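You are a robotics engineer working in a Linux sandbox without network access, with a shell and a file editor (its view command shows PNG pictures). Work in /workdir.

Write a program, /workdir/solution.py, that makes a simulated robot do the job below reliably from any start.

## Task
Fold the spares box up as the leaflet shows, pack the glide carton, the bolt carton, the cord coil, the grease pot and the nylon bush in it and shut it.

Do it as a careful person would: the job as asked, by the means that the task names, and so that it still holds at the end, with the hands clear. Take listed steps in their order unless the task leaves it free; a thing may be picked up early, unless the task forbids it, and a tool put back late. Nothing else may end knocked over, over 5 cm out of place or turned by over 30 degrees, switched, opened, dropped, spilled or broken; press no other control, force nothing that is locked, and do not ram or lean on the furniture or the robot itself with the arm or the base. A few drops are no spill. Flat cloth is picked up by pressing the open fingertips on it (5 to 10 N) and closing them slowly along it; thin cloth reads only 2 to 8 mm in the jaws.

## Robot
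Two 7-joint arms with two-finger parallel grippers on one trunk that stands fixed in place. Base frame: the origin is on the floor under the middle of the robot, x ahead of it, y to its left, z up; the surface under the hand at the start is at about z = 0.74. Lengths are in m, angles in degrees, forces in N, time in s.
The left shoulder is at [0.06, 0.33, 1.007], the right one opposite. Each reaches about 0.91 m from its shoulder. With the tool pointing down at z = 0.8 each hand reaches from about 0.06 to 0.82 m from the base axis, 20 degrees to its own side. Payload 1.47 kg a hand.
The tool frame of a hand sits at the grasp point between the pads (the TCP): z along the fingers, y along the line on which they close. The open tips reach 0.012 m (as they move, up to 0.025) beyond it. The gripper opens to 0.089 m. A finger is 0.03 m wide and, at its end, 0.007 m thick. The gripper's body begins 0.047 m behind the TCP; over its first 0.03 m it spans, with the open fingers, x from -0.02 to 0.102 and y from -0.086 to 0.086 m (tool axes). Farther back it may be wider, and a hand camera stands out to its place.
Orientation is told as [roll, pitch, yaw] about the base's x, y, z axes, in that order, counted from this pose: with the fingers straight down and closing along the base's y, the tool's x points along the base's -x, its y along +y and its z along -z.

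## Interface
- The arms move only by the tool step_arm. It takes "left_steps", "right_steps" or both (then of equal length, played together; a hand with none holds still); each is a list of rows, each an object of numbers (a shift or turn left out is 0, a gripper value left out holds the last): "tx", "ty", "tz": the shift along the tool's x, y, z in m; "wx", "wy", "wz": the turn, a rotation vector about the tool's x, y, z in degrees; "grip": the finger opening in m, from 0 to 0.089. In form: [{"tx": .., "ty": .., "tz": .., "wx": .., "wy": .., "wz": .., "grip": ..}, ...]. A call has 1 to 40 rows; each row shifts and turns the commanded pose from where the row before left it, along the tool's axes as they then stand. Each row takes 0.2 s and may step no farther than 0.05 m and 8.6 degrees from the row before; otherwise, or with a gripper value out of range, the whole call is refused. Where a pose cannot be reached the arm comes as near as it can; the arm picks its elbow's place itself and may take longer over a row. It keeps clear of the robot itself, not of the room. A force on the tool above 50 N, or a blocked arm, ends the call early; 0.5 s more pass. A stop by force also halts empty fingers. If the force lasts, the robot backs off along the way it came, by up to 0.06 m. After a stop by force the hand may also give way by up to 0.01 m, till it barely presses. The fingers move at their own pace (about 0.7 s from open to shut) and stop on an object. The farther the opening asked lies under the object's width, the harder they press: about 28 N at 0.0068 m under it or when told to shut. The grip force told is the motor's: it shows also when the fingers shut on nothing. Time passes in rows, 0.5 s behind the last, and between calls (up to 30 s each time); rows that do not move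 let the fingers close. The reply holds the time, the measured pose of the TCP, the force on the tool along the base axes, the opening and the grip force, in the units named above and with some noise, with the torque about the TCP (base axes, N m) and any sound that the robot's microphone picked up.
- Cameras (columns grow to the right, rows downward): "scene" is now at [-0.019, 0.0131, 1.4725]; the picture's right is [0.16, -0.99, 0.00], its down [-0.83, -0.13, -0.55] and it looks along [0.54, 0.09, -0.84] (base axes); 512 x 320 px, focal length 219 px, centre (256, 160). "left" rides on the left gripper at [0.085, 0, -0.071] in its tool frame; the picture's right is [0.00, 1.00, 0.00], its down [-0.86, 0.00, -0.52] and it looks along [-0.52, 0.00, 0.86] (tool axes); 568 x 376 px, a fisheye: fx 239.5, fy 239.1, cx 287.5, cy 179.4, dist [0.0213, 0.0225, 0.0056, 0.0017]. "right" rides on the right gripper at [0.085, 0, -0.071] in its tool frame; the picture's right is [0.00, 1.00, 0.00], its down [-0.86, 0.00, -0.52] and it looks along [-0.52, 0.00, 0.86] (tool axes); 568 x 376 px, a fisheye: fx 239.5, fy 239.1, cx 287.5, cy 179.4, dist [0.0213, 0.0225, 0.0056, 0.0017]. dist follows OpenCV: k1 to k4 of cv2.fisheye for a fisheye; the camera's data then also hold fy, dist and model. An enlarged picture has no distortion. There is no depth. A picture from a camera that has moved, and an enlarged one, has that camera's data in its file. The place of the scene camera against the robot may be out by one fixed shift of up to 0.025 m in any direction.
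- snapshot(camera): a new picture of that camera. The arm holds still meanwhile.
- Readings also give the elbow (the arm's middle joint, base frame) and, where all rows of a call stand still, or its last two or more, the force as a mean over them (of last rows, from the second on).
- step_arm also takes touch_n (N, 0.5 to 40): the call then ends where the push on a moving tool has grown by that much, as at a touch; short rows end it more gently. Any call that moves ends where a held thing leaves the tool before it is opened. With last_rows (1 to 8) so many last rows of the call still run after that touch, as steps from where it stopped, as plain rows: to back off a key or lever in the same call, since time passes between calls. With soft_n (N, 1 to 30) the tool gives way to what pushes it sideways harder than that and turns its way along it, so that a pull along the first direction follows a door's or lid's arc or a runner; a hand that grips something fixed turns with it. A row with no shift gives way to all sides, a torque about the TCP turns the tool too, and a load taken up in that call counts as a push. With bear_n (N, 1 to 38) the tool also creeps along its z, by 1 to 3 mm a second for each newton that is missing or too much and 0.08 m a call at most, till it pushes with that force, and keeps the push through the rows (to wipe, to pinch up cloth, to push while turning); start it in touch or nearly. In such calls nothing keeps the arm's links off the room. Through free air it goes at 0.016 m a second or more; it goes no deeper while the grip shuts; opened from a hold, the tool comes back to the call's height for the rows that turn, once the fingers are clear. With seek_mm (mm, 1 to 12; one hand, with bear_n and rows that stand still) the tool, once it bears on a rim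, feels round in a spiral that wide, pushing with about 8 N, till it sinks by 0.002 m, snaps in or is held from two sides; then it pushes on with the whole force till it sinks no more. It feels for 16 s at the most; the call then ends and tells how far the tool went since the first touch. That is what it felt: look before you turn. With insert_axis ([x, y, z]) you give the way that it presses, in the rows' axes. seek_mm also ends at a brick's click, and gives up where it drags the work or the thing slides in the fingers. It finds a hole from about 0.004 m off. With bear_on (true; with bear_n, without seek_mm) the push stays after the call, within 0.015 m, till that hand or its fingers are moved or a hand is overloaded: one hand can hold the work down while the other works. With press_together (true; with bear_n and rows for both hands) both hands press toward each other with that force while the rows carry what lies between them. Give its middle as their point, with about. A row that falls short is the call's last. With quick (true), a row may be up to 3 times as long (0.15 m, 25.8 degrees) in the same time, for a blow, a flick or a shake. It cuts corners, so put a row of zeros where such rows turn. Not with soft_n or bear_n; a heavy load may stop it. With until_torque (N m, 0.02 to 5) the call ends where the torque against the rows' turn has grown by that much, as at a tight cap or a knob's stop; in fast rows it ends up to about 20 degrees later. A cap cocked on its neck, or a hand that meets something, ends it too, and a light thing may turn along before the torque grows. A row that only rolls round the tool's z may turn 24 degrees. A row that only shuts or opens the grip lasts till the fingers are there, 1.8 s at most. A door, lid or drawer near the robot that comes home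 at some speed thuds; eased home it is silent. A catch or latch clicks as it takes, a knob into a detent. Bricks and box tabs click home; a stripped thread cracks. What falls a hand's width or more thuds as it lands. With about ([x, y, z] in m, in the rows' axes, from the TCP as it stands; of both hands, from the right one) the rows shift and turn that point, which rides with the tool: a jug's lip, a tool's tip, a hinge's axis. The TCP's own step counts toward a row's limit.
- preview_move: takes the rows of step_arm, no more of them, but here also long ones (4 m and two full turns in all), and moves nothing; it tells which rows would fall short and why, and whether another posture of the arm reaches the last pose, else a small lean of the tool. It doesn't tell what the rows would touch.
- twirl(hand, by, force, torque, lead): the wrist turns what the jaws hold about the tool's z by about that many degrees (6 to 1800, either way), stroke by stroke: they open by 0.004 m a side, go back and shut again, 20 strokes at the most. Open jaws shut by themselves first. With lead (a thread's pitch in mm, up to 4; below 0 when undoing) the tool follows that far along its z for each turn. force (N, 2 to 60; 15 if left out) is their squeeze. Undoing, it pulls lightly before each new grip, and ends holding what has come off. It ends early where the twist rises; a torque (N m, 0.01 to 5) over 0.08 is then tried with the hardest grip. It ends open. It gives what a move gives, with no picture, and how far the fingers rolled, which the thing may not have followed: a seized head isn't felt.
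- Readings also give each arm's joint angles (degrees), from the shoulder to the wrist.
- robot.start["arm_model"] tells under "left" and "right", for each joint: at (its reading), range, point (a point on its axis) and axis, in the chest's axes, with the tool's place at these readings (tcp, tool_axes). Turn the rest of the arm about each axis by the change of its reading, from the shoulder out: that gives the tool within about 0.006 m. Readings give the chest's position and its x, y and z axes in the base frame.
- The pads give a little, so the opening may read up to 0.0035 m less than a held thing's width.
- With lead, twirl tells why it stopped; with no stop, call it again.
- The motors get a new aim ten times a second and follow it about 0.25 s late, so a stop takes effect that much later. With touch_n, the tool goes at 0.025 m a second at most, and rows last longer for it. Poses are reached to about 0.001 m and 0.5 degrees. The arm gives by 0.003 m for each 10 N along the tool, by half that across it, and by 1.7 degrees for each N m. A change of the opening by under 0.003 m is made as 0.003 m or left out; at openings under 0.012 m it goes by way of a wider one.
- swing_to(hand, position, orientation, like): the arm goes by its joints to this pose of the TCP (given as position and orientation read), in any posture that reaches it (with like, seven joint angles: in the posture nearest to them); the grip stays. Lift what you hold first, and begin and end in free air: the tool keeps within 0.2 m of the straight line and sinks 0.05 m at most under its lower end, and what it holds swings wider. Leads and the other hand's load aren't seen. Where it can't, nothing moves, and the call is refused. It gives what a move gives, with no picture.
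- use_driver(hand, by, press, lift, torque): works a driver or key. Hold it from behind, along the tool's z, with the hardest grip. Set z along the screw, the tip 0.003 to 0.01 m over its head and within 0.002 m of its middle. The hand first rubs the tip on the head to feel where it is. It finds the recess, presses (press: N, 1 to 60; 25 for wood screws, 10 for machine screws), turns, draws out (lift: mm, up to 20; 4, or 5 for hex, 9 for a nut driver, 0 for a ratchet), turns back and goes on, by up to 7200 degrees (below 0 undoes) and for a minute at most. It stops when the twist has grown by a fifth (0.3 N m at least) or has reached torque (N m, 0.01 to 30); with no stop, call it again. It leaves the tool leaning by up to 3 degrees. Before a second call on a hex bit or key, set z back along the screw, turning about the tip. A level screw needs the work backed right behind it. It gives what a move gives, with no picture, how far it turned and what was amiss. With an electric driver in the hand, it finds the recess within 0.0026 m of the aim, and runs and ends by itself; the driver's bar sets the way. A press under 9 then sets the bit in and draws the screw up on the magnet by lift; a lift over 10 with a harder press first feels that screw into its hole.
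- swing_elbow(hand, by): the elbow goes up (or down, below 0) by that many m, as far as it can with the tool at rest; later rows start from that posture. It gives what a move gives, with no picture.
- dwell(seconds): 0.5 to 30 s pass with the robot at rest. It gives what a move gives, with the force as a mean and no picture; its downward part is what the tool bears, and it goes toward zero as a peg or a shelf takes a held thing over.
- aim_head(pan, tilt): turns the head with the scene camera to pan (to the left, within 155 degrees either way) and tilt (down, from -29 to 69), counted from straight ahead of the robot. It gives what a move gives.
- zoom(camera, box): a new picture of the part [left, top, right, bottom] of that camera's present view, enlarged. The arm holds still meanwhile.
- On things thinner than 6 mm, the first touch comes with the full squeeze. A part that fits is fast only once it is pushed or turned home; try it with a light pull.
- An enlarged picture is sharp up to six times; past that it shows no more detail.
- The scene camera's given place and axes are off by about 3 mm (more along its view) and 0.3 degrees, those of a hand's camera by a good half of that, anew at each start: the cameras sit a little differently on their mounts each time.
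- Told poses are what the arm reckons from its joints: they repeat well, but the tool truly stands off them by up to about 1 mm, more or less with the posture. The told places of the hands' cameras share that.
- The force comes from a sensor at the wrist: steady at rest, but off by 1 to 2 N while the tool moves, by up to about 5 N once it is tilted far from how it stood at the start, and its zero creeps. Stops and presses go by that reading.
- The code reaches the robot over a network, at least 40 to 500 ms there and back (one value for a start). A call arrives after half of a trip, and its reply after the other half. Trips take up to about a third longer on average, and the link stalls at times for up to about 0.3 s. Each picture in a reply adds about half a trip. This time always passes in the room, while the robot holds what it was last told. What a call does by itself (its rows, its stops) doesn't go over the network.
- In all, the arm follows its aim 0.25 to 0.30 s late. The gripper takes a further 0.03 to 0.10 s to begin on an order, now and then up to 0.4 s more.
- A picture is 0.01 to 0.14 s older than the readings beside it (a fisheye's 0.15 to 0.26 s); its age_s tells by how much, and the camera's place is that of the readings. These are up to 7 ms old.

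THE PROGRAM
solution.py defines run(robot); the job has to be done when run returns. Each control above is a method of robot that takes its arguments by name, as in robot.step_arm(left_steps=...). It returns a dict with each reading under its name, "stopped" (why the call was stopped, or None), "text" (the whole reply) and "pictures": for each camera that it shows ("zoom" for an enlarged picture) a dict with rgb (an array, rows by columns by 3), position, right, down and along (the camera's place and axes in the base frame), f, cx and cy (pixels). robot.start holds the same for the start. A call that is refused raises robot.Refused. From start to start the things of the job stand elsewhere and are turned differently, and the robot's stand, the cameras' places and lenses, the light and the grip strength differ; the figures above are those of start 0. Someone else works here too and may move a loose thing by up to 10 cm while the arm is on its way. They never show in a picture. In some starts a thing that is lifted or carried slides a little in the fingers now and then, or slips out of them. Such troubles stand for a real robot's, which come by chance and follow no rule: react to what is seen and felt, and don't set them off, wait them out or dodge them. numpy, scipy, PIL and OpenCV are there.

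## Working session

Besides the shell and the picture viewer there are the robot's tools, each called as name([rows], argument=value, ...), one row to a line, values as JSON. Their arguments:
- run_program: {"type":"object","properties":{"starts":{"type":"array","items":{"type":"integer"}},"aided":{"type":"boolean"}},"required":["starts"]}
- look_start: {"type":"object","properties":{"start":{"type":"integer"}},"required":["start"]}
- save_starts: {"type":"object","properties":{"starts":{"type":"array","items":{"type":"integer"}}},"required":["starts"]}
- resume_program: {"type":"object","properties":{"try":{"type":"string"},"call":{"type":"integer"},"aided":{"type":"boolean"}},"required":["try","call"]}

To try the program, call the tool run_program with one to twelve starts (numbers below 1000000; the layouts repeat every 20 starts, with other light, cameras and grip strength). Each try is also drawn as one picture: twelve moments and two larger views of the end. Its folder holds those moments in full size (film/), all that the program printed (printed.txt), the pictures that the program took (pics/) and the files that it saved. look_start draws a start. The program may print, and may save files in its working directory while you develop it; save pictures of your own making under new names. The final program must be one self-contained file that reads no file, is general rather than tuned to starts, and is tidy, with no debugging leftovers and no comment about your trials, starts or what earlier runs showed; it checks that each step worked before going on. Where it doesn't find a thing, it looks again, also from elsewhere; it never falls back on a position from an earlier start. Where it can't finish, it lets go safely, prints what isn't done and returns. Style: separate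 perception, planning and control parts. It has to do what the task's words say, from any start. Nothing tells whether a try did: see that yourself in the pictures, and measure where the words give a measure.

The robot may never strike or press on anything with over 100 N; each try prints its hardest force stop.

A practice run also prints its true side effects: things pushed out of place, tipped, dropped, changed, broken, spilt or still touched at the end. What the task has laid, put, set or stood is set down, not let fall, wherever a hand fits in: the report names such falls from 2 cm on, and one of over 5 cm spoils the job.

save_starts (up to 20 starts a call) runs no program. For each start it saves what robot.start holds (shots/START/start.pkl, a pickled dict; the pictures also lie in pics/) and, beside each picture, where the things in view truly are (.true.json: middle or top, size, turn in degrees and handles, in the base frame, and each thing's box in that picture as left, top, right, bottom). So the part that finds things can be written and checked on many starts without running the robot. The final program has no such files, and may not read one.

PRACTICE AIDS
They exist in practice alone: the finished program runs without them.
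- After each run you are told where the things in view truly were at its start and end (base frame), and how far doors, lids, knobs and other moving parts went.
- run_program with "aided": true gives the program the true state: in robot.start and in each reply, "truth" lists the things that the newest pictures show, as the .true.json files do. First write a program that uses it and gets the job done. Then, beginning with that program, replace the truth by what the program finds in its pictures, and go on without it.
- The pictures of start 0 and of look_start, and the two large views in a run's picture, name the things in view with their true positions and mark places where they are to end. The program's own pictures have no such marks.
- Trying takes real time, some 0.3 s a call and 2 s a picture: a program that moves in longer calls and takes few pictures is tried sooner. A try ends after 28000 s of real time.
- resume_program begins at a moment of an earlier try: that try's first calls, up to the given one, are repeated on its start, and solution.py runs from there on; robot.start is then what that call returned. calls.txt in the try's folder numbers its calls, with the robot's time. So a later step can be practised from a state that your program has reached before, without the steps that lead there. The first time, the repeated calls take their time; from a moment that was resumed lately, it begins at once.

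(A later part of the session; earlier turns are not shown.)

```bash
cd /workdir && cat src/1_model.py src/2_perception.py
```

```text
"""Fold the spares box as the leaflet shows, pack the five spares and shut it.

The parts of this file: the model of the box and the spares, perception, planning,
control, and the job that ties them together. Lengths are in mm, angles in degrees,
forces in N. The box's frame has its origin on the table under the middle of the box's
floor, u toward the lid, v to the left and z up.
"""
import re
from contextlib import suppress
from dataclasses import astuple, dataclass, field, replace
from functools import cached_property

import cv2
import numpy as np
from scipy import ndimage
from scipy.spatial.transform import Rotation

# ======================================================================================
# Model
# ======================================================================================

TABLE_Z = 740.0
CARD = 2.8
WALL_HEIGHT = 51.0
LEFT, RIGHT = 1, -1
FRONT, BACK = -1, 1
SIDE_NAMES = {LEFT: "left", RIGHT: "right"}
END_NAMES = {FRONT: "front", BACK: "back"}
U, V, Z = np.eye(3)


class Fault(Exception):
    """A step did not go as planned."""


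def sin(degrees):
    return np.sin(np.radians(degrees))


def cos(degrees):
    return np.cos(np.radians(degrees))


def vec(u, v, z=0.0):
    return np.array([u, v, z], float)


def wrap(degrees, period=360.0):
    return (degrees + period / 2) % period - period / 2


def turn(axis, degrees):
    """The matrix of a turn about a unit axis."""
    x, y, z = axis
    cross = np.array([[0, -z, y], [z, 0, -x], [-y, x, 0]])
    return np.eye(3) + sin(degrees) * cross + (1 - cos(degrees)) * cross @ cross


@dataclass(frozen=True)
class Frame:
    """A place and a heading on the table, in the base frame."""

    x: float
    y: float
    heading: float = 0.0

    @property
    def axes(self):
        return turn(Z, self.heading)

    def to_base(self, points):
        return vec(self.x, self.y, TABLE_Z) + np.asarray(points) @ self.axes.T

    def to_local(self, points):
        return (np.asarray(points) - vec(self.x, self.y, TABLE_Z)) @ self.axes

    def near(self, other, distance, angle):
        return (np.hypot(self.x - other.x, self.y - other.y) <= distance
                and abs(wrap(self.heading - other.heading)) <= angle)


WORKPLACE = Frame(500, 100)


@dataclass(frozen=True)
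class Panel:
    """A panel of the flat blank: it rises about the hinge, its outline's first edge."""

    parent: str
    out: np.ndarray
    outline: list

    @property
    def hinge(self):
        return vec(*self.outline[0], CARD / 2)

    @property
    def axis(self):
        return vec(self.out[1], -self.out[0])


def side_panel(side):
    return f"{SIDE_NAMES[side]} side"


def ear_panel(side, end):
    return f"{SIDE_NAMES[side]} {END_NAMES[end]} ear"


def wing_panel(side):
    return f"{SIDE_NAMES[side]} lid wing"


def blank_panels():
    """The panels of the blank by name, each after its parent."""
    def across(half):
        return [(half[0][0], -half[0][1])] + half + [(u, -v) for u, v in half[:0:-1]]

    panels = {
        "floor": Panel("", U, across([(-74, 86.5), (74, 86.5)])),
        "front wall": Panel("floor", -U, across([(-74, 88), (-122, 88)])),
        "wall top": Panel("front wall", -U, across([(-122, 88), (-129, 86)])),
        "inner wall": Panel("wall top", -U, across([(-129, 84), (-173.5, 81)])),
        "back wall": Panel("floor", U, across([(74, 87), (122, 87)])),
        "lid": Panel("back wall", U, across([(122, 82.5), (260, 82.5)])),
        "lid flap": Panel("lid", U, across([(260, 77), (300, 66)])),
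    }
    for side in (LEFT, RIGHT):
        def mirrored(outline):
            return [(u, side * v) for u, v in outline]

        wall = side_panel(side)
        panels[wall] = Panel("floor", side * V, mirrored(
            [(-71, 86.5), (71, 86.5), (71, 134), (-71, 134)]))
        panels[ear_panel(side, FRONT)] = Panel(wall, -U, mirrored(
            [(-71, 89.5), (-71, 132.5), (-109, 132.5), (-129.5, 122.5), (-129.5, 89.5)]))
        panels[ear_panel(side, BACK)] = Panel(wall, U, mirrored(
            [(71, 89.5), (71, 132.5), (107, 132.5), (126.5, 122.5), (126.5, 89.5)]))
        panels[wing_panel(side)] = Panel("lid", side * V, mirrored(
            [(127, 82), (253, 82), (238, 122.5), (171, 122.5), (152, 113), (137, 103),
             (130, 93)]))
    return panels


PANELS = blank_panels()
# These stand square once the tabs of the inner wall are home.
LOCKED_PANELS = ["front wall", "wall top", "inner wall", "left side", "right side",
                 "left front ear", "right front ear"]
# How the front rests when it is rolled over but not locked.
CURLED_FRONT = {"front wall": 45.0, "wall top": 52.0, "inner wall": 20.0}


@dataclass(frozen=True)
class Box:
    """Where the box is and how far each panel is folded.

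    A reared box lies on its lid, with the tray standing off the table.
    """

    frame: Frame
    angles: dict = field(default_factory=lambda: dict.fromkeys(PANELS, 0.0))
    reared: bool = False

    def folded(self, angles):
        return replace(self, angles={**self.angles, **angles})

    def holds(self, place):
        """Whether a place is over the box's floor."""
        u, v, _ = self.frame.to_local(place.to_base(np.zeros(3)))
        return abs(u) < 66 and abs(v) < 80


def rim(length, width, rounded):
    """Points round an ellipse or a rectangle about the origin."""
    angles = (np.arange(64) + 0.5) * 360 / 64
    rays = np.column_stack([cos(angles), sin(angles), 0 * angles])
    if not rounded:
        rays /= np.abs(rays).max(axis=1, keepdims=True)
    return rays * vec(length / 2, width / 2)


@dataclass(frozen=True)
class Spare:
    """A thing to pack. It is gripped end to end and set down at its slot.

    `edge` is the height of its outline as seen from above, `foot` the size of its foot
    against that outline, and `wall` the width of a ring.
    """

    name: str
    colour: str
    length: float
    width: float
    edge: float
    slot: tuple
    foot: float = 1.0
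    wall: float = np.inf

    @property
    def round(self):
        return self.length == self.width

    @property
    def outline(self):
        """Points round its footprint, in its own frame."""
        return rim(self.length, self.width, self.round)


SPARES = (
    Spare("grease pot", "yellow", 42, 42, edge=21, slot=(25, 51), foot=0.9),
    Spare("cord coil", "black", 52, 52, edge=15, slot=(25, 0), foot=0.86, wall=11),
    Spare("nylon bush", "white", 34, 34, edge=21, slot=(25, -51), foot=1.22, wall=5),
    Spare("glide carton", "blue", 60, 42, edge=20, slot=(-30, 37)),
    Spare("bolt carton", "green", 55, 34, edge=20, slot=(-30, -39)),
)
SPARE_HEIGHT = 21
BOARD = 9.0


@dataclass(frozen=True)
class Sighting:
    """Where a spare is: the frame's u runs along its length, base is its foot's height."""

    frame: Frame
    base: float


FINGER_HALF_WIDTH = 15.5
FINGER_PLATE = 6.2
FINGER_BACK = 12.7


def finger_reach(gap):
    """How far the fingertips reach beyond the TCP at that opening."""
    return np.interp(gap, [0, 20, 30, 40, 50, 60, 75, 89],
                     [24.3, 24.7, 24.4, 23.7, 22.6, 21.0, 17.3, 12.2])


def finger_blocks(gap):
    """The corners of blocks that enclose the fingers and their links, in the tool's frame."""
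    tip = finger_reach(gap)
    spans = [((gap / 2 - 1, gap / 2 + FINGER_BACK + 2), (tip - 42, tip + 1)),
             ((gap / 2 - 4, 70), (-50, tip - 36))]
    return np.array([[(x, side * y, z) for x in (-17, 17) for y in ys for z in zs]
                     for side in (LEFT, RIGHT) for ys, zs in spans])


# ======================================================================================
# Perception
# ======================================================================================

PANEL_NAMES = list(PANELS)


class View:
    """A picture and its camera. `mount` corrects the camera's place and turn (6 values)."""

    def __init__(self, picture, mount=(0,) * 6):
        self.picture = picture
        self.mount = mount
        self.fisheye = picture.get("model") == "fisheye"
        axes = np.column_stack([picture[axis] for axis in ("right", "down", "along")])
        self.position = np.array(picture["position"]) * 1000 + axes @ mount[:3]
        self.axes = axes @ Rotation.from_rotvec(mount[3:], degrees=True).as_matrix()
        self.centre = np.array([picture["cx"], picture["cy"]])
        self.focal = np.array([picture["f"], picture.get("fy", picture["f"])])

    @cached_property
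    def white(self):
        """The logarithm of the bare table's colour: the commonest grey on its plane."""
        pixels = self.project(table_grid(WORKPLACE, 8, 30))
        colours = np.log(self.colours(pixels)[self.shows(pixels)] + 8)
        grey = colours[(np.abs(colours[:, 0] - colours[:, 2]) < 0.3) & (colours[:, 1] > 4.2)]
        return np.median(grey, axis=0) if len(grey) > 30 else np.full(3, 5.1)

    def project(self, points):
        rays = (points - self.position) @ self.axes
        if not self.fisheye:
            return self.centre + self.focal * rays[..., :2] / np.maximum(rays[..., 2:], 1)
        off_axis = np.maximum(np.linalg.norm(rays[..., :2], axis=-1, keepdims=True), 1e-9)
        angle = np.minimum(np.arctan2(off_axis, rays[..., 2:]), 1.5)
        bent = angle * np.polyval([*self.picture["dist"][::-1], 1], angle ** 2)
        return self.centre + self.focal * rays[..., :2] * bent / off_axis

    @cached_property
    def clear(self):
        """A mask of the picture without its border, a fisheye's rim and its own gripper."""
        height, width = self.picture["rgb"].shape[:2]
        pixels = np.dstack(np.meshgrid(np.arange(width), np.arange(height)))
        clear = np.all((pixels > 2) & (pixels < (width - 3, height - 3)), axis=-1)
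        if self.fisheye:
            clear &= np.linalg.norm((pixels - self.centre) / self.focal, axis=-1) < 1.1
            clear &= pixels[..., 1] < 0.84 * height
        clear = clear.astype(np.uint8)
        for block in self.picture.get("fingers", ()):
            cv2.fillConvexPoly(clear, cv2.convexHull(self.project(block).astype(np.int32)), 0)
        return clear

    def shows(self, pixels):
        return ndimage.map_coordinates(self.clear, [pixels[..., 1], pixels[..., 0]], order=0) > 0

    def colours(self, pixels):
        """The colours at a two-dimensional array of pixels."""
        return cv2.remap(self.picture["rgb"].astype(np.float32), pixels.astype(np.float32),
                         None, cv2.INTER_LINEAR, borderMode=cv2.BORDER_REPLICATE)

    def profiles(self, pixels, normals, offsets):
        """The colours along a short line across each edge point."""
        return self.colours(pixels[:, None] + normals[:, None] * offsets[:, None])


def warmth(view, colours):
    """High on brown card and 0 on the grey table, in light and in shade."""
    return np.log((colours[..., 0] + 8) / (colours[..., 2] + 8)) - view.white[0] + view.white[2]


def edge_points(spacing=4):
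    """Points along every panel's outline: panel index, place on the flat blank, direction."""
    owners, points, directions = [], [], []
    for index, panel in enumerate(PANELS.values()):
        corners = np.array([vec(u, v, CARD / 2) for u, v in panel.outline])
        for start, end in zip(corners, np.roll(corners, -1, axis=0)):
            length = np.linalg.norm(end - start)
            count = max(1, round(length / spacing))
            owners += [index] * count
            points += [start + (end - start) * (k + 0.5) / count for k in range(count)]
            directions += [(end - start) / length] * count
    return np.array(owners), np.array(points), np.array(directions)


EDGE_OWNERS, EDGE_POINTS, EDGE_DIRECTIONS = edge_points()


def place(box, owners, points):
    """Where points of the flat blank are in the base frame, once it is folded like box."""
    def hinged(name, angle):
        panel, motion = PANELS[name], np.eye(4)
        motion[:3, :3] = turn(panel.axis, angle)
        motion[:3, 3] = panel.hinge - motion[:3, :3] @ panel.hinge
        return motion

    motions = {"": hinged("back wall", -box.angles["back wall"] * box.reared)}
    for name, panel in PANELS.items():
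        motions[name] = motions[panel.parent] @ hinged(name, box.angles[name])
    motion = np.array([motions[name] for name in PANELS])[owners]
    return box.frame.to_base(np.einsum("nij,nj->ni", motion[:, :3, :3], points) + motion[:, :3, 3])


def projected_edges(view, box):
    """Each edge point's pixel on the card's two faces, and the edge's normal there."""
    under, over, ahead, middle = (
        view.project(place(box, EDGE_OWNERS, EDGE_POINTS + shift))
        for shift in (-CARD / 2 * Z, CARD / 2 * Z, EDGE_DIRECTIONS, 0))
    along = ahead - middle
    along /= np.maximum(np.linalg.norm(along, axis=1, keepdims=True), 1e-9)
    return under, over, along[:, ::-1] * (1, -1)


def covered(view, under, over):
    """A function that tells which pixels the box covers."""
    scale = 2
    mask = np.zeros(np.array(view.picture["rgb"].shape[:2]) * scale, np.uint8)
    for index in range(len(PANELS)):
        own = EDGE_OWNERS == index
        for share in np.linspace(0, 1, 5):
            outline = (under[own] + share * (over[own] - under[own])).clip(-2000, 2000)
            cv2.fillPoly(mask, [np.round(outline * scale * 8).astype(np.int32)], 1, shift=3)
    return lambda pixels: ndimage.map_coordinates(
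        mask, [pixels[..., 1] * scale, pixels[..., 0] * scale], order=0) > 0


def silhouette(view, box):
    """The edge points that should be seen against the table.

    Gives their panels, their places on the flat blank, their pixels and outward normals.
    """
    under, over, normals = projected_edges(view, box)
    covers = covered(view, under, over)
    found = []
    for outward in (normals, -normals):
        upper = np.sum((over - under) * outward, axis=1, keepdims=True) > 0
        pixels = np.where(upper, over, under)
        points = EDGE_POINTS + np.where(upper, 1, -1) * CARD / 2 * Z
        free = view.shows(pixels) & view.shows(pixels + 4 * outward)
        for distance in (1.2, 3, 5):
            free &= ~covers(pixels + distance * outward)
        found.append((EDGE_OWNERS[free], points[free], pixels[free], outward[free]))
    return [np.concatenate(part) for part in zip(*found)]


def steepest(slopes, allowed, offsets):
    """For each row the offset of the highest allowed slope, near ones preferred, or NaN."""
    rows = np.arange(len(slopes))
    best = np.argmax(slopes * allowed / (1 + (offsets / offsets[-1]) ** 2), axis=1)
    before, peak, after = (slopes[rows, np.clip(best + k, 0, len(offsets) - 1)] for k in (-1, 0, 1))
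    nudge = np.clip((after - before) / np.maximum(4 * peak - 2 * (before + after), 1e-6), -1, 1)
    return np.where(allowed[rows, best], offsets[best] + nudge * (offsets[1] - offsets[0]), np.nan)


def card_edges(view, pixels, normals, reach):
    """How far out along each normal card ends and table begins; NaN where it does not."""
    if not len(pixels):
        return np.zeros(0)
    offsets = np.arange(-reach - 3, reach + 3.1, 0.5)
    colours = view.profiles(pixels, normals, offsets)
    blue, warm = colours[..., 2], ndimage.uniform_filter1d(warmth(view, colours), 3)
    rise = ndimage.gaussian_filter1d(blue, 1.2, order=1)[:, 6:-6]
    inner, outer = np.s_[:, :-12], np.s_[:, 12:]
    onto_table = ((warm[inner] - warm[outer] > 0.25) & (warm[outer] < 0.35)
                  & (blue[outer] > 1.2 * blue[inner]) & (rise > 0.03 * blue[outer]))
    return steepest(rise, onto_table, offsets[6:-6])


def agreement(view, box):
    """The share of the box's expected outline that the picture bears out."""
    _, _, pixels, normals = silhouette(view, box)
    return np.sum(np.abs(card_edges(view, pixels, normals, 4)) < 2) / max(len(pixels), 60)


def fit_outline(prior, spread, outlines, reaches):
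    """Adjust values until a model's outline lies on the edges found near it.

    `outlines(values, reach)` gives, for each picture, a function from values to the
    outline's pixels, their normals, and how far off along those an edge was found.
    `spread` is how far each value may be from its prior; 0 fixes it.
    """
    prior, spread = np.array(prior, float), np.array(spread, float)
    free, values = np.flatnonzero(spread), prior.copy()
    stiffness = np.diag(spread[free] ** -2)
    for reach in reaches:
        slopes, misses = [], []
        for pixels_at, normals, miss in outlines(values, reach):
            moved = [pixels_at(values + 0.01 * unit) for unit in np.eye(len(values))[free]]
            slope = np.sum((np.array(moved) - pixels_at(values)) * normals, axis=2).T / 0.01
            slopes.append(slope[np.isfinite(miss)])
            misses.append(miss[np.isfinite(miss)])
        slope, miss, step = np.concatenate(slopes), np.concatenate(misses), np.zeros(len(free))
        for _ in range(8):
            weight = 0.5 / (1 + ((miss - slope @ step) / (0.4 * reach)) ** 2) ** 2
            step = np.linalg.solve(slope.T * weight @ slope + stiffness,
                                   slope.T * weight @ miss + stiffness @ (prior - values)[free])
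        values[free] += step
    return values


def fit_box(views, box, loose=(), skip=(), play=15, calibrate=False):
    """Fit the box's place, the angles of its loose panels, and the camera's mount.

    The box may be off by `play`; panels in `skip` are left out of the outline.
    Gives the box and the mount.
    """
    def unpack(values):
        return replace(box, frame=Frame(*values[:3]), angles=dict(zip(PANELS, values[9:])))

    def outline(view, values, reach):
        def pixels_at(trial):
            return View(view.picture, trial[3:9]).project(place(unpack(trial), owners, points))

        view = View(view.picture, values[3:9])
        found = silhouette(view, unpack(values))
        owners, points, pixels, normals = (part[~np.isin(found[0], skip)] for part in found)
        return pixels_at, normals, card_edges(view, pixels, normals, reach)

    values = fit_outline(
        [*astuple(box.frame), *views[0].mount, *box.angles.values()],
        [play, play, play / 3, *np.repeat([2, 0.2], 3) * calibrate,
         *[3 * (name in loose) for name in PANELS]],
        lambda values, reach: [outline(view, values, reach) for view in views],
        reaches=(12, 8, 5, 3, 2, 2))
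    return unpack(values), values[3:9]


def swung_by(box, name):
    """The indices of the panels that move when the named one is folded."""
    def lineage(parent):
        return [PANEL_NAMES.index(parent)] + [
            index for child, panel in PANELS.items() if panel.parent == parent
            for index in lineage(child)]

    if box.reared and name == "back wall":
        return [index for index in range(len(PANELS)) if index not in lineage(name)]
    return lineage(name)


def brownness(view, pixels):
    """1 on card, -1 on the table and 0 outside the picture."""
    return np.clip((warmth(view, view.colours(pixels)) - 0.35) / 0.15, -1, 1) * view.shows(pixels)


def scan_angle(view, box, name):
    """The angle at which a panel covers brown card and its edges lie on sharp lines."""
    height, width = view.picture["rgb"].shape[:2]
    pixels = np.dstack(np.meshgrid(np.arange(0, width, 2), np.arange(0, height, 2)))
    brown = brownness(view, pixels)
    moving = np.isin(EDGE_OWNERS, swung_by(box, name))
    moving &= np.abs((EDGE_POINTS - PANELS[name].hinge) @ PANELS[name].out) > 15
    angles, scores = np.arange(0.0, 115, 1.5), []
    for angle in angles:
        under, over, normals = projected_edges(view, box.folded({name: angle}))
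        score = 0.25 * np.sum(brown[covered(view, under, over)(pixels)])
        use = moving & view.shows(over) & view.shows(under)
        for face in (under, over) if use.any() else ():
            sides = np.log(view.profiles(face[use], normals[use], np.array([-0.7, 0.7])) + 8)
            score += np.minimum(np.abs(sides[:, 1] - sides[:, 0]).max(axis=1), 0.4).sum()
        scores.append(score)
    return angles[np.argmax(ndimage.gaussian_filter1d(scores, 0.7))]


def table_grid(centre, cell, half, z=0.0):
    """A square of points around a frame's origin, as rows along y and columns along x."""
    steps = np.arange(-half, half + 1) * cell
    xs, ys = np.meshgrid(steps, steps)
    return np.dstack([centre.x + xs, centre.y + ys, np.full(xs.shape, TABLE_Z + z)])


def search_box(view, box, turns):
    """The place on the table where the box's shape best covers brown card."""
    cell, half = 4, 110
    pixels = view.project(table_grid(box.frame, cell, 2 * half))
    brown = brownness(view, pixels).astype(np.float32)
    found = []
    for heading in box.frame.heading + np.asarray(turns):
        trial = replace(box, frame=replace(box.frame, heading=heading))
        shape = covered(view, *projected_edges(view, trial)[:2])(pixels[half:-half, half:-half])
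        stencil = 2.0 * shape - ndimage.binary_dilation(shape, iterations=6)
        _, score, _, spot = cv2.minMaxLoc(
            cv2.matchTemplate(brown, stencil.astype(np.float32), cv2.TM_CCORR))
        x, y = (np.array(spot) - half) * cell
        found.append((score, box.frame.x + x, box.frame.y + y, wrap(heading)))
    return replace(box, frame=Frame(*max(found)[1:]))


def likeness(spare, view, colours):
    """From 0 to 1: how much like the spare's own colour these colours are."""
    red, green, blue = channels = np.moveaxis(np.log(colours + 8) - view.white, -1, 0)
    tint = np.ptp(channels, axis=0)
    measures = {
        "blue": (blue - red - 0.1) / 0.5,
        "green": (np.minimum(green - red, 2 * (green - blue)) - 0.05) / 0.3,
        "yellow": (green - blue - 2 * np.abs(red - green) - 0.1) / 0.4,
        "black": (-channels.max(axis=0) - 0.3) / 0.5 - 3 * np.maximum(tint - 0.35, 0),
        "white": (blue + 1.0) / 1.2 - 3 * np.maximum(tint - 0.25, 0),
    }
    return np.clip(measures[spare.colour], 0, 1)


def search_spare(view, spare, centre, reach, base):
    """The place within reach of centre that looks most like the spare, and how much."""
    cell, size = 2, 24
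    half = round(reach / cell) + size
    grid = table_grid(centre, cell, half, base + spare.edge)
    pixels = view.project(grid)
    like = likeness(spare, view, view.colours(pixels)).astype(np.float32)
    unseen = ndimage.maximum_filter(~view.shows(pixels), size)[size:-size, size:-size]
    found = []
    for heading in [0] if spare.round else range(0, 180, 10):
        along, across, _ = np.abs(np.moveaxis(
            Frame(0, 0, heading).to_local(table_grid(Frame(0, 0), cell, size)), -1, 0))
        outside = (np.hypot(along, across) - spare.length / 2 if spare.round
                   else np.maximum(along - spare.length / 2, across - spare.width / 2))
        body, around, hole = (part / max(part.sum(), 1) for part in (
            (outside < 0) & (outside > -spare.wall), (outside > 2) & (outside < 14),
            outside < -spare.wall - 2))
        stencil = (body - around - 0.4 * hole).astype(np.float32)
        _, score, _, (column, row) = cv2.minMaxLoc(
            cv2.matchTemplate(like, stencil, cv2.TM_CCORR) * ~unseen)
        found.append((score, *grid[row + size, column + size, :2], heading))
    score, *spot = max(found)
    return Sighting(Frame(*spot), base), score


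def edge_field(view, centre, half, z):
    """For each mm of a level plane a matrix: n @ matrix @ n is 1 on an edge with normal n."""
    pixels = view.project(table_grid(centre, 1, half, z))
    colours = np.log(view.colours(pixels) + 8)
    slopes = np.stack([ndimage.gaussian_filter(colours, (0.9, 0.9, 0), order=order)
                       for order in ((0, 1, 0), (1, 0, 0))], axis=-1)
    edges = np.einsum("...ci,...cj->...ij", slopes, slopes)
    strongest = ndimage.maximum_filter(np.trace(edges, axis1=2, axis2=3), 5)
    return edges * (view.shows(pixels) / (strongest + 0.03 ** 2))[..., None, None]


def fit_spare(view, spare, sighting):
    """Match the outline of a spare's top, and the near side of its foot, to sharp edges.

    Gives the sighting and the share of the outline that the picture bears out.
    """
    centre, reach = sighting.frame, 14
    top, foot = (edge_field(view, centre, reach + 40, sighting.base + z) for z in (spare.edge, 0))
    camera = (view.position - centre.to_base(np.zeros(3)))[:2]
    window = np.arange(2 * reach + 1) + 40
    found = []
    for heading in centre.heading + (np.zeros(1) if spare.round else np.arange(-24, 25, 1.5)):
        points = (spare.outline @ turn(Z, heading).T)[:, :2]
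        along = np.roll(points, -1, axis=0) - np.roll(points, 1, axis=0)
        normals = along[:, ::-1] * (1, -1) / np.linalg.norm(along, axis=1, keepdims=True)
        near = np.sum((camera - points) * normals, axis=1) > 20
        shares = [edges[np.ix_(window + y, window + x)] @ normal @ normal
                  for edges, use, size in ((top, slice(None), 1), (foot, near, spare.foot))
                  for (x, y), normal in zip(np.round(size * points[use]).astype(int), normals[use])]
        _, share, _, (x, y) = cv2.minMaxLoc(np.mean(shares, axis=0))
        found.append((share, centre.x + x - reach, centre.y + y - reach, heading))
    share, *spot = max(found)
    return replace(sighting, frame=Frame(*spot)), share


def support(view, spare, frame, box):
    """The height of what a spare stands on: the box's floor, the wooden board or the table."""
    if box.holds(frame):
        return CARD
    around = view.project(frame.to_base(1.4 * spare.outline))[None]
    return BOARD if brownness(view, around).sum() > 0 else 0.0


class Eye:
    """Finds the box and the spares in pictures, and knows how the cameras are mounted."""

    def __init__(self):
        self.mounts = {}

    def view(self, picture):
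        return View(picture, self.mounts.get(picture["camera"], np.zeros(6)))

    def search(self, picture, guess):
        """Roughly where the box is, at any heading."""
        return search_box(self.view(picture), guess, range(-180, 180, 5))

    def calibrate(self, pictures, box, play):
        """Learn a camera's mount from several views of the blank. Tells if they agree."""
        box, mount = fit_box([View(picture) for picture in pictures], box, play=play,
                             calibrate=True)
        if min(agreement(View(picture, mount), box) for picture in pictures) < 0.5:
            return False
        self.mounts[pictures[0]["camera"]] = mount
        return True

    def box(self, picture, guesses, loose):
        """The box as it now is, or None. Its `loose` panels may be at any angle."""
        view = self.view(picture)
        found = []
        for search in (False, True):
            for box in guesses:
                if search:
                    box = search_box(view, box, range(-45, 46, 5))
                box, _ = fit_box([view], box, skip=[k for n in loose for k in swung_by(box, n)])
                for name in loose:
                    box = box.folded({name: scan_angle(view, box, name)})
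                box, _ = fit_box([view], box, loose)
                found.append((agreement(view, box), box))
            score, box = max(found, key=lambda entry: entry[0])
            if score > 0.72:
                break
        return box if score > 0.5 else None

    def moved(self, picture, box):
        """Whether some other place of the box explains the picture clearly better."""
        view = self.view(picture)
        starts = (box, search_box(view, box, range(-45, 46, 5)))
        best = {True: agreement(view, box), False: 0.0}
        for fitted, _ in (fit_box([view], start) for start in starts):
            stayed = fitted.frame.near(box.frame, 10, 4)
            best[stayed] = max(best[stayed], agreement(view, fitted))
        return best[False] > best[True] + 0.2

    def spare(self, spare, picture, centre, reach, box):
        """A spare within reach of centre, or None."""
        view = self.view(picture)
        rough, _ = search_spare(view, spare, centre, reach, BOARD / 2)
        base = support(view, spare, rough.frame, box)
        sighting, score = search_spare(view, spare, rough.frame, 10, base)
        sighting, share = fit_spare(view, spare, sighting)
        return sighting if score > 0.3 and share > 0.35 else None

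    def spare_again(self, spare, picture, last):
        """A spare that is still where it was last seen, or None."""
        sighting, share = fit_spare(self.view(picture), spare, last)
        return sighting if share > 0.3 and sighting.frame.near(last.frame, 6, 8) else None
```

```bash
cd /workdir && cat src/3_planning.py
```

```text
# ======================================================================================
# Planning: poses and paths of the fingertips in the box's frame
# ======================================================================================

# Where the box is slid for each part of the work, so that both arms reach it.
SIDES_STATION = Frame(460, 180)
FRONT_STATION = Frame(500, 185)
LID_STATION = Frame(420, 185)

TOOL_DOWN = np.diag([-1.0, 1.0, -1.0])
# The corners of two shut fingers, in the tool's axes from their tip.
SHUT_CORNERS = np.array(
    [(x, y, 0) for x in (-FINGER_HALF_WIDTH, FINGER_HALF_WIDTH)
     for y in (-FINGER_PLATE, FINGER_PLATE)]
    + [(x, y, -8) for x in (-8, 8) for y in (-FINGER_BACK, FINGER_BACK)])


@dataclass(frozen=True)
class Pose:
    """The point between the fingertips, the hand's yaw and lean, and its opening.

    At yaw 0 the fingers close along v. The hand's top leans toward +u and +v.
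    """

    tip: np.ndarray
    yaw: float
    lean_u: float = 0.0
    lean_v: float = 0.0
    gap: float = 0.0

    @property
    def axes(self):
        return turn(U, -self.lean_v) @ turn(V, self.lean_u) @ turn(Z, self.yaw) @ TOOL_DOWN

    @property
    def tcp(self):
        return self.tip - self.axes[:, 2] * finger_reach(self.gap)

    def shifted(self, shift):
        return replace(self, tip=self.tip + shift)

    def at_height(self, z):
        return replace(self, tip=vec(*self.tip[:2], z))

    def opened(self, gap):
        return replace(self, gap=gap)

    def by_pad(self, side, inset=0.0):
        """Moved so that the pad of the finger on that side ends where the tip was."""
        closing = self.axes[:, 1]
        return self.shifted(-closing * np.sign(closing @ side) * (self.gap / 2 + inset))

    def touching(self, normal):
        """Moved so that shut fingers just touch the plane through the tip."""
        return self.shifted(-normal * (SHUT_CORNERS @ self.axes.T @ normal).min())

    def pitched(self, degrees, about_u):
        """Carried along with a box whose front rises by that angle about a line along v."""
        pivot = vec(about_u, 0)
        return replace(self, tip=pivot + turn(V, degrees) @ (self.tip - pivot),
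                       lean_u=self.lean_u + degrees)


def between(start, end, step, twist):
    """Poses that lead from start to end in steps of that length and angle at the most."""
    angles = np.array([[p.yaw, p.lean_u, p.lean_v] for p in (start, end)])
    count = int(np.ceil(max(1, np.linalg.norm(end.tcp - start.tcp) / step,
                            np.linalg.norm(angles[1] - angles[0]) / twist)))
    poses = []
    for share in np.arange(1, count + 1) / count:
        pose = Pose(np.zeros(3), *(angles[0] + share * (angles[1] - angles[0])), end.gap)
        poses.append(pose.shifted(start.tcp + share * (end.tcp - start.tcp) - pose.tcp))
    return poses


def park_pose(side):
    return Pose(vec(0, side * 250, 210), side * 180, gap=40)


def survey_pose(box, loose):
    """From here the left hand's camera sees the whole box, and no loose wing edge-on."""
    if box.angles["lid"] > 45:
        return Pose(vec(0, 120, 200), 270, gap=80)
    side = RIGHT if wing_panel(LEFT) in loose else LEFT
    return Pose(vec(150 if box.reared else 60, side * 10, 250), 180 + side * 90, gap=80)


def calibration_poses(side):
    """Views of the flat blank from several sides."""
    if side == LEFT:
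        return [Pose(vec(40, 0, 250), yaw, gap=80) for yaw in (90, 180, 270)]
    return [Pose(vec(20, -140, 170), yaw, gap=80) for yaw in (-180, -250)]


def floor_holder(side):
    return Pose(vec(0, side * 16), side * 180, lean_v=side * 22)


def wall_grip(side, u, yaw, z=13):
    """Fingers astride a side wall."""
    return Pose(vec(u, side * 89, z), yaw, gap=40)


@dataclass(frozen=True)
class Fold:
    """A panel that one hand raises off the table while the other holds the card down.

    Card springs back, so it is bent on to `over` and kept there for `hold` seconds;
    it must then rest at `least` or more. The arm rides up as it presses on the panel's
    edge, which `dip` makes up for.
    """

    panel: str
    side: int
    yaw: float
    hinge: np.ndarray
    length: float
    over: float
    hold: float
    least: float
    holder: Pose
    dip: float = 0.5

    @property
    def out(self):
        return PANELS[self.panel].out

    def pad(self, reach, z, gap=40, lean=6):
        """The outer finger's pad ends that far out from the hinge and at that height."""
        tip = self.hinge + self.out * reach + Z * z
        return Pose(tip, self.yaw, *(lean * self.out[:2]), gap).by_pad(self.out)

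    def behind(self, angle):
        """The outer finger's pad on the back of the panel at that angle."""
        radius = self.length - 8
        return self.pad(radius * cos(angle) + CARD / 2 * sin(angle),
                        radius * sin(angle) + CARD / 2 * (1 - cos(angle)),
                        gap=np.interp(angle, [20, 70], [44, 22]),
                        lean=np.interp(angle, [90, 134, 150], [4, 15, 20]))

    def edge_arc(self, start):
        """The pad, pressed on the cut edge, takes it up far enough to leave a set."""
        return [start.shifted(self.length * (Z * sin(a) - self.out * (1 - cos(a))))
                for a in range(2, 41, 2)]

    def astride(self, angle):
        """Open fingers round the edge of the panel at that angle."""
        return self.pad(self.length * cos(angle) + 8, max(3, 30 * sin(angle - 20)), 44)

    def bend(self, start):
        under = [self.pad(self.length - 3, 3, 44)] if start < 20 else []
        angles = [*np.arange(max(start, 15), self.over, 5), self.over]
        return under + [self.behind(a) for a in angles]

    def unbend(self):
        angles = np.arange(self.over - 10, self.over / 2 - 5, -10)
        return ([self.behind(a) for a in angles]
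                + [self.pad(self.length, z, 36) for z in (45, 100)])


def side_fold(side):
    return Fold(side_panel(side), side, side * 180, vec(0, side * 86.5), 47.5,
                over=134, hold=30, least=68, holder=floor_holder(-side))


def wing_fold(side):
    """A wing has to lean inward, or it lands on the side wall."""
    holder = Pose(vec(195, -side * 30), -side * 270, lean_v=-side * 15)
    return Fold(wing_panel(side), side, side * 180, vec(200, side * 82), 40.5,
                over=161, hold=10, least=88, holder=holder)


def flap_fold():
    """The flap is left well short of square: its spring is what keeps the lid shut."""
    return Fold("lid flap", LEFT, 270, vec(260, 22), 40, over=105, hold=5, least=45,
                holder=Pose(vec(180, -45), -180, lean_v=-22), dip=2.5)


@dataclass(frozen=True)
class EarFold:
    """The inner finger sweeps an ear in and pinches it against its side wall."""

    side: int
    end: int
    radius = 33
    hold = 5
    least = 80

    @property
    def panel(self):
        return ear_panel(self.side, self.end)

    def pad(self, along, inward, gap, z=22):
        tip = vec(self.end * (71 + along + FINGER_HALF_WIDTH), self.side * (86.5 - inward), z)
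        return Pose(tip, self.side * 180, gap=gap).by_pad(-self.side * V)

    def approach(self):
        return [self.pad(self.radius - 3, inward, 60) for inward in (-36, -12)]

    def sweep(self):
        return [self.pad(self.radius * cos(a), self.radius * sin(a) - 8 * max(cos(a), 0), 60)
                for a in range(0, 121, 10)]

    def pinch(self):
        over = 160 if self.end == FRONT else 164
        poses = []
        for angle in np.linspace(125, over, 6):
            inward = self.radius * sin(angle) + 1.5
            gap = max(12.5, inward + CARD / 2 + 0.4 * (over - angle))
            poses.append(self.pad(self.radius * cos(angle), inward, gap))
        return poses

    def leave(self):
        return [self.pad(self.radius * cos(angle), self.radius + 2, self.radius + 5, z)
                for angle, z in ((150, 22), (120, 22), (120, 100))]


class FrontRoll:
    """Front wall, wall top and inner wall are rolled over the ears in one movement."""

    v = 20
    outer_face = -75.4
    chain = 99.5

    def shut(self, u, z, lean):
        return Pose(vec(u, self.v, z), 270, -lean)

    def under_end(self, angle):
        """Shut fingers under the end of the three panels, raised as one to that angle."""
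        lean = np.interp(angle, [30, 80], [12, 20])
        back = np.interp(angle, [12, 30, 60, 90], [12, 10.7, 10.7, 15])
        u = -74 - self.chain * cos(angle) + 18 * sin(lean) - back * cos(lean)
        z = CARD / 2 + self.chain * sin(angle) - 18 * cos(lean) - back * sin(lean)
        return self.shut(u, max(4, z), lean)

    def inner_wall(self, angle, radius):
        """A point of the inner wall's back, and its normal, that far over from upright."""
        hinge = vec(np.interp(angle, [0, 90], [-74, -67]), self.v, 49.4)
        normal = vec(-cos(angle), 0, sin(angle))
        return hinge + radius * vec(sin(angle), 0, cos(angle)) + CARD / 2 * normal, normal

    def on_inner_wall(self, angle, lean=20, sag=0):
        """Shut fingers on the inner wall, with the front wall `sag` short of upright."""
        point, normal = self.inner_wall(angle, np.interp(angle, [0, 50, 85], [34, 33, 28]))
        hinge, swing = vec(-74, 0), turn(V, -sag)
        return Pose(hinge + swing @ (point - hinge), 270, -lean).touching(swing @ normal)

    def inner_finger(self, point, lean, gap):
        return Pose(point, 270, -lean, gap=gap).by_pad(U, FINGER_PLATE / 2)

    def astride(self, angle, slack=1):
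        """The inner finger on the inner wall, the outer one on the front wall."""
        lean = np.interp(angle, [110, 165], [20, 0])
        point = self.inner_wall(angle, np.interp(angle, [95, 180], [36, 31]))[0]
        point = point + FINGER_PLATE / 2 * vec(cos(lean), 0, sin(lean))
        gap = (point[0] - self.outer_face) / cos(lean) - FINGER_PLATE / 2 + slack
        return self.inner_finger(point, lean, max(gap, 9))

    def squeeze(self, span, z, gap=None):
        return Pose(vec(self.outer_face + span / 2, self.v, z), 270,
                    gap=span if gap is None else gap)

    def raise_wall(self):
        return ([self.under_end(a) for a in range(12, 91, 3)]
                + [self.on_inner_wall(a) for a in range(10, 71, 5)])

    def raise_curl(self):
        """The way for panels that have been rolled once and have sprung back."""
        return [self.on_inner_wall(70, sag=sag) for sag in range(96, -1, -6)]

    def fold_over(self):
        return [self.on_inner_wall(80)] + [self.on_inner_wall(85, lean) for lean in (8, -6)]

    def straddle(self):
        """The hand opens round the front wall. Only the inner finger touches the card."""
        point = self.on_inner_wall(85, -6).tip + vec(FINGER_PLATE / 2 + 3, 0, -0.3)
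        return ([self.inner_finger(point, -6, gap) for gap in range(12, 69, 4)]
                + [self.inner_finger(point, lean, 68) for lean in range(-6, 21, 4)]
                + [self.astride(97, slack) for slack in (12, 8, 4, 1)])

    def fold_down(self):
        return [self.astride(a) for a in range(100, 161, 4)]

    def push_tabs(self):
        """The tabs scrape along the floor, so they are pushed from low down."""
        spans = [34] + [span for span in (28, 24, 21, 18, 15) for _ in range(3)]
        return [self.squeeze(30, 17)] + [self.squeeze(span, 9) for span in spans]

    def on_wall_top(self):
        return Pose(vec(-67, self.v, 58), 180)


def wing_hook(angle):
    """Shut fingers from the left under the lid, raised with the back wall to that angle."""
    lean = np.interp(angle, [10, 50], [35, 50])
    depth = np.interp(angle, [10, 50, 90], [14, 22, 27])
    edge = vec(74 + 126 * cos(angle) + CARD / 2 * sin(angle), 122.5,
               126 * sin(angle) + CARD / 2 * (1 - cos(angle)))
    tip = (edge + depth * vec(0, -sin(lean), -cos(lean))
           - FINGER_HALF_WIDTH * vec(0, -cos(lean), sin(lean))
           + U * np.interp(angle, [0, 60, 90], [FINGER_PLATE, 7, FINGER_BACK]))
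    return Pose(tip, 270, lean_v=lean)


def inside_lid(angle):
    """Shut fingers on the inside of the open lid at that angle from the table."""
    normal = vec(-sin(angle), 0, cos(angle))
    point = vec(74 + 100 * cos(angle), 0, 100 * sin(angle)) + CARD * normal
    return Pose(point, 270).touching(normal)


def on_reared_tray(angle):
    """Shut fingers on the wall top of a tray that stands at that angle."""
    return Pose(vec(74 - 144 * cos(angle), 0, 144 * sin(angle))
                + 50.8 * vec(sin(angle), 0, cos(angle)), 180)


def behind_lid(angle):
    """Shut fingers behind the flap's hinge, with lid and back wall at that angle."""
    return Pose(vec(91 + 186 * cos(angle), 0, 186 * sin(angle) - 20.6), 180, lean_v=25)


def on_lid(ajar):
    """Shut fingers on the outside of a lid that is that far from shut."""
    radius = np.interp(ajar, [25, 45, 90], [55, 95, 115])
    normal = vec(sin(ajar), 0, cos(ajar))
    point = vec(74 - radius * cos(ajar), 0, 49.4 + radius * sin(ajar)) + 0.4 * normal
    return Pose(point, 180, lean_v=25).touching(normal)


def corner_holder():
    """On the front right corner, leaning out of the lid's way."""
    return Pose(vec(-74, -70, 51), 0, -25, -25)


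def before_flap(u, z):
    """Shut fingers whose side meets the flap's edge at that place."""
    return Pose(vec(u - FINGER_HALF_WIDTH, 0, z + 2.4), 0, lean_v=-24)


GRIP_HEIGHT = 9
# How far a spare can sag in the fingers and still be held.
SAG = SPARE_HEIGHT - GRIP_HEIGHT
# Heights of the fingertips: a held spare passes just over the others, or over a wall.
OVER_SPARES = BOARD + SPARE_HEIGHT + GRIP_HEIGHT + SAG + 2
OVER_WALL = WALL_HEIGHT + GRIP_HEIGHT + SAG + 2
# Between them, the right hand's looks at these places cover all that it reaches.
LOOKOUTS = (Frame(480, -100), Frame(420, 120), Frame(640, -150), Frame(460, -320))


def lookout_pose(place, frame):
    """The camera looks down on that place from beyond it."""
    return Pose(frame.to_local(place.to_base(vec(40, 0, 200))), -180, gap=80)


def slot_yaw(spare):
    """Round spares go in gripped along u, cartons along v: there the fingers have room."""
    return -90 if spare.round else -180


def slot_pose(spare):
    return Pose(vec(*spare.slot, CARD + GRIP_HEIGHT), slot_yaw(spare))


def at_slot(spare, sighting, frame):
    offset = frame.to_local(sighting.frame.to_base(np.zeros(3)))[:2] - spare.slot
    return np.linalg.norm(offset) < 10


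def pick_pose(spare, seen, frame):
    """Open fingers round a spare; a round one is taken where its neighbours leave room."""
    def local(sighting, points):
        return frame.to_local(sighting.frame.to_base(points + sighting.base * Z))

    def room(yaw):
        fingers = centre + np.array(
            [(x, side * (spare.length / 2 + 14), 0)
             for x in (-12, 0, 12) for side in (LEFT, RIGHT)]) @ turn(Z, yaw).T
        gaps = [np.linalg.norm((fingers[:, None] - outline)[..., :2], axis=2).min()
                for outline in neighbours]
        return min(gaps + [20]) - 0.02 * abs(yaw - slot_yaw(spare))

    centre = local(seen[spare], np.zeros(3))
    neighbours = [rim(134, 172, False)] + [
        local(sighting, other.outline) for other, sighting in seen.items() if other != spare]
    if spare.round:
        yaw = max(range(-180, 0, 15), key=room)
    else:
        yaw = -180 + wrap(seen[spare].frame.heading - frame.heading + 90, 180)
    return Pose(centre + Z * GRIP_HEIGHT, yaw, gap=spare.length + 14)


def carry_path(start, end):
    """A low way for a held spare, rising only where it is near the box's right wall."""
    def gate(pose, z):
        return replace(end, tip=vec(pose.tip[0], -130, z))

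    path = [start.at_height(OVER_SPARES if start.tip[1] < -130 else OVER_WALL)]
    if start.tip[1] < -130 < end.tip[1]:
        path += [gate(end, OVER_SPARES), gate(end, OVER_WALL)]
    return [pose.opened(start.gap) for pose in path + [end.at_height(path[-1].tip[2])]]
```

```bash
cd /workdir && cat src/4_control.py
```

```text
# ======================================================================================
# Control
# ======================================================================================

ROWS_PER_CALL = 40
GUARD = 12
TRAVEL_Z = 170
REST_Z = 199
OUT_OF_REACH = "out of reach"


class Arms:
    """Both hands, the robot's latest readings and the frame in which poses are meant."""

    def __init__(self, robot):
        self.robot = robot
        self.readings = dict(robot.start)
        self.frame = SIDES_STATION
        self.clicks = 0
        self.hands = {side: Hand(self, side) for side in (LEFT, RIGHT)}

    def __getitem__(self, side):
        return self.hands[side]

    def call(self, tool, **arguments):
        try:
            reply = getattr(self.robot, tool)(**arguments)
        except self.robot.Refused as refusal:
            raise Fault(f"{tool} was refused: {refusal}") from refusal
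        self.readings.update(reply)
        for heard in re.findall(r"heard:(.*)", reply["text"]):
            self.clicks += heard.count("click")
        return reply

    def wait(self, seconds):
        self.call("dwell", seconds=seconds)

    def picture(self, camera):
        return {**self.call("snapshot", camera=camera)["pictures"][camera], "camera": camera}


class Hand:
    """Moves one hand. `aim` mirrors the pose that the robot has been told to hold."""

    def __init__(self, arms, side):
        self.arms = arms
        self.side = side
        self.name = SIDE_NAMES[side]
        self.gap = self.width
        self.aim = self.measured()
        self.zero = np.zeros(3)

    def read(self, name):
        return self.arms.readings[f"{self.name}_{name}"]

    @property
    def width(self):
        return self.read("grip_width") * 1000

    @property
    def force(self):
        return (self.read("force") - self.zero) @ self.arms.frame.axes

    def tare(self):
        self.zero = np.array(self.read("force"))

    def measured(self):
        turned = Rotation.from_euler("xyz", self.read("orientation"), degrees=True)
        return np.array(self.read("position")) * 1000, turned.as_matrix() @ TOOL_DOWN

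    def sync(self):
        self.aim = self.measured()

    def picture(self):
        """A picture from this hand's camera, with the places of the fingers in front of it."""
        tcp, axes = self.measured()
        return {**self.arms.picture(self.name), "fingers": tcp + finger_blocks(self.width) @ axes.T}

    def local(self, tcp, axes):
        """A pose of the base frame in the work frame, its yaw within the wrist's range."""
        axes = self.arms.frame.axes.T @ axes
        roll, pitch, yaw = Rotation.from_matrix(axes @ TOOL_DOWN).as_euler("XYZ", degrees=True)
        middle = self.side * 150 - self.arms.frame.heading
        tip = self.arms.frame.to_local(tcp) + axes[:, 2] * finger_reach(self.gap)
        return Pose(tip, middle + wrap(yaw - middle), pitch, -roll, self.gap)

    @property
    def pose(self):
        return self.local(*self.aim)

    @property
    def tip(self):
        return self.local(*self.measured()).tip

    def send(self, path, **options):
        """One call of step_arm along (tcp, axes, gap) in the base frame."""
        rows = []
        for tcp, axes, gap in path:
            here, turned = self.aim
            shift = (tcp - here) @ turned
            twist = Rotation.from_matrix(turned.T @ axes).as_rotvec(degrees=True)
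            shift *= min(1, 49 / max(np.linalg.norm(shift), 1e-9))
            twist *= min(1, 8.5 / max(np.linalg.norm(twist), 1e-9))
            row = {} if gap is None else {"grip": float(np.clip(gap, 0, 89)) / 1000}
            if max(np.linalg.norm(shift), np.linalg.norm(twist)) > 1e-4:
                row.update(zip(("tx", "ty", "tz", "wx", "wy", "wz"),
                               map(float, [*shift / 1000, *twist])))
            rows.append(row)
            self.aim = (here + turned @ shift,
                        turned @ Rotation.from_rotvec(twist, degrees=True).as_matrix())
        return self.arms.call("step_arm", **{f"{self.name}_steps": rows}, **options)

    def resume(self):
        """Press again as before; a stop of the other hand has taken the push away."""
        tcp, axes = self.aim
        self.sync()
        here = self.aim[0]
        if np.linalg.norm(tcp - here) > 3:
            self.send([(here + (tcp - here) * min(1, k / 4), axes, None) for k in range(1, 7)])

    def follow(self, poses, step=40, twist=8, settle=0, **options):
        """Go through the poses. Tells why the robot stopped short, or None."""
        frame, last, path = self.arms.frame, self.pose, []
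        for pose in poses:
            path += [(frame.to_base(p.tcp), frame.axes @ p.axes, p.gap)
                     for p in between(last, pose, step, twist)]
            last = pose
        path += [(*path[-1][:2], None)] * settle
        self.gap = last.gap
        while path:
            reply = self.send(path[:ROWS_PER_CALL], **options)
            done = ROWS_PER_CALL
            if reply["stopped"]:
                self.sync()
                self.arms[-self.side].resume()
                # Card that springs off a finger is told as a lost load: carry on.
                row = re.search(r"stopped in row (\d+)", reply["text"])
                if not row or "left the tool" not in reply["text"]:
                    return reply["stopped"]
                done = max(int(row.group(1)) - 1, 1)
            path = path[done:]
        lag = np.linalg.norm(self.measured()[0] - self.aim[0]) - np.linalg.norm(self.read("force"))
        if lag > 3:
            self.sync()
        return OUT_OF_REACH if lag > 10 else None

    def move(self, *poses, **options):
        stopped = self.follow(poses, **options)
        if stopped:
            raise Fault(f"the {self.name} hand was stopped: {stopped}")

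    def shift(self, shift, **options):
        self.move(self.pose.shifted(shift), **options)

    def travel(self, *poses):
        """Go through free air and make sure of having arrived."""
        for way in (poses, poses[-1:]):
            stopped = self.follow(way, settle=2)
            if stopped not in (None, OUT_OF_REACH):
                break
            self.sync()
            self.tare()
            if np.linalg.norm(self.tip - poses[-1].tip) < 5:
                return
        raise Fault(f"the {self.name} hand does not reach its place: {stopped}")

    def fly(self, pose, height=TRAVEL_Z):
        """Travel up, across at that height or more, and down."""
        here = self.pose
        rise = [here.at_height(height)] if here.tip[2] < height - 5 else []
        across = [pose.at_height(height)] if pose.tip[2] < height else []
        self.travel(*rise, *across, pose)
        if pose.tip[2] >= REST_Z:
            self.unwind()

    def unwind(self):
        """Shoulder and upper arm creep round against each other; turn them back."""
        joints = self.read("joint angles")
        if abs(joints[2]) > 40:
            with suppress(Fault):
                self.arms.call("swing_to", hand=self.name, position=self.read("position"),
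                               orientation=self.read("orientation"),
                               like=[joints[0] + joints[2], 0, 0, 110, 0, 70, joints[6]])
            self.sync()

    def park(self, height=TRAVEL_Z):
        if np.linalg.norm(self.pose.tip - park_pose(self.side).tip) > 30:
            self.fly(park_pose(self.side), height)

    def grip(self, gap):
        self.move(self.pose.opened(gap), settle=3)

    def push(self, direction, newton, stiffness, stride, tries):
        """Step along a direction until the force at rest is right. Tells if it is."""
        for _ in range(tries):
            missing = newton + self.force @ direction
            if abs(missing) < 1:
                return True
            self.shift(direction * np.clip(missing / stiffness, -stride, stride), settle=2)
        return abs(newton + self.force @ direction) < 0.3 * newton + 1

    def press(self, newton):
        """Go down to a touch and bear on it, easing off any sideways drag."""
        self.tare()
        self.follow([self.pose.shifted(-15 * Z)], step=1.5, touch_n=2)
        for _ in range(8):
            force = self.force
            if abs(force[2] - newton) < 1.5:
                return
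            self.shift(vec(*force[:2] / 6, np.clip((force[2] - newton) / 3, -4, 4)), settle=2)
        if self.force[2] < newton / 2:
            raise Fault(f"the {self.name} hand finds nothing to press on")

    def hold(self, pose, newton):
        """Come down from above and hold the card at that pose."""
        self.fly(pose.at_height(max(pose.tip[2] + 50, 90)))
        self.move(pose.shifted(12 * Z), step=5, touch_n=GUARD)
        self.press(newton)

    def lift_off(self):
        self.shift(30 * Z, step=6, settle=2)
        self.sync()

    def pinch(self, pose):
        """Come down astride a wall and grip it."""
        self.fly(pose.at_height(100))
        self.move(pose, step=5, touch_n=GUARD)
        self.move(pose.shifted(-2.5 * np.sign(pose.tip[1]) * V).opened(0), settle=3)
        if not 0.5 < self.width < 8:
            raise Fault(f"the {self.name} hand has missed the wall")

    def unpinch(self):
        self.grip(24)
        self.sync()

    @property
    def gripping(self):
        return self.read("gripper_force") > 4 and self.width > max(self.gap, 0) + 0.5

    def slide(self, station):
        """Keep the pose toward the work while its frame goes to the station."""
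        pose = self.pose
        self.arms.frame = station
        self.move(pose, step=10, twist=3, settle=2)
```

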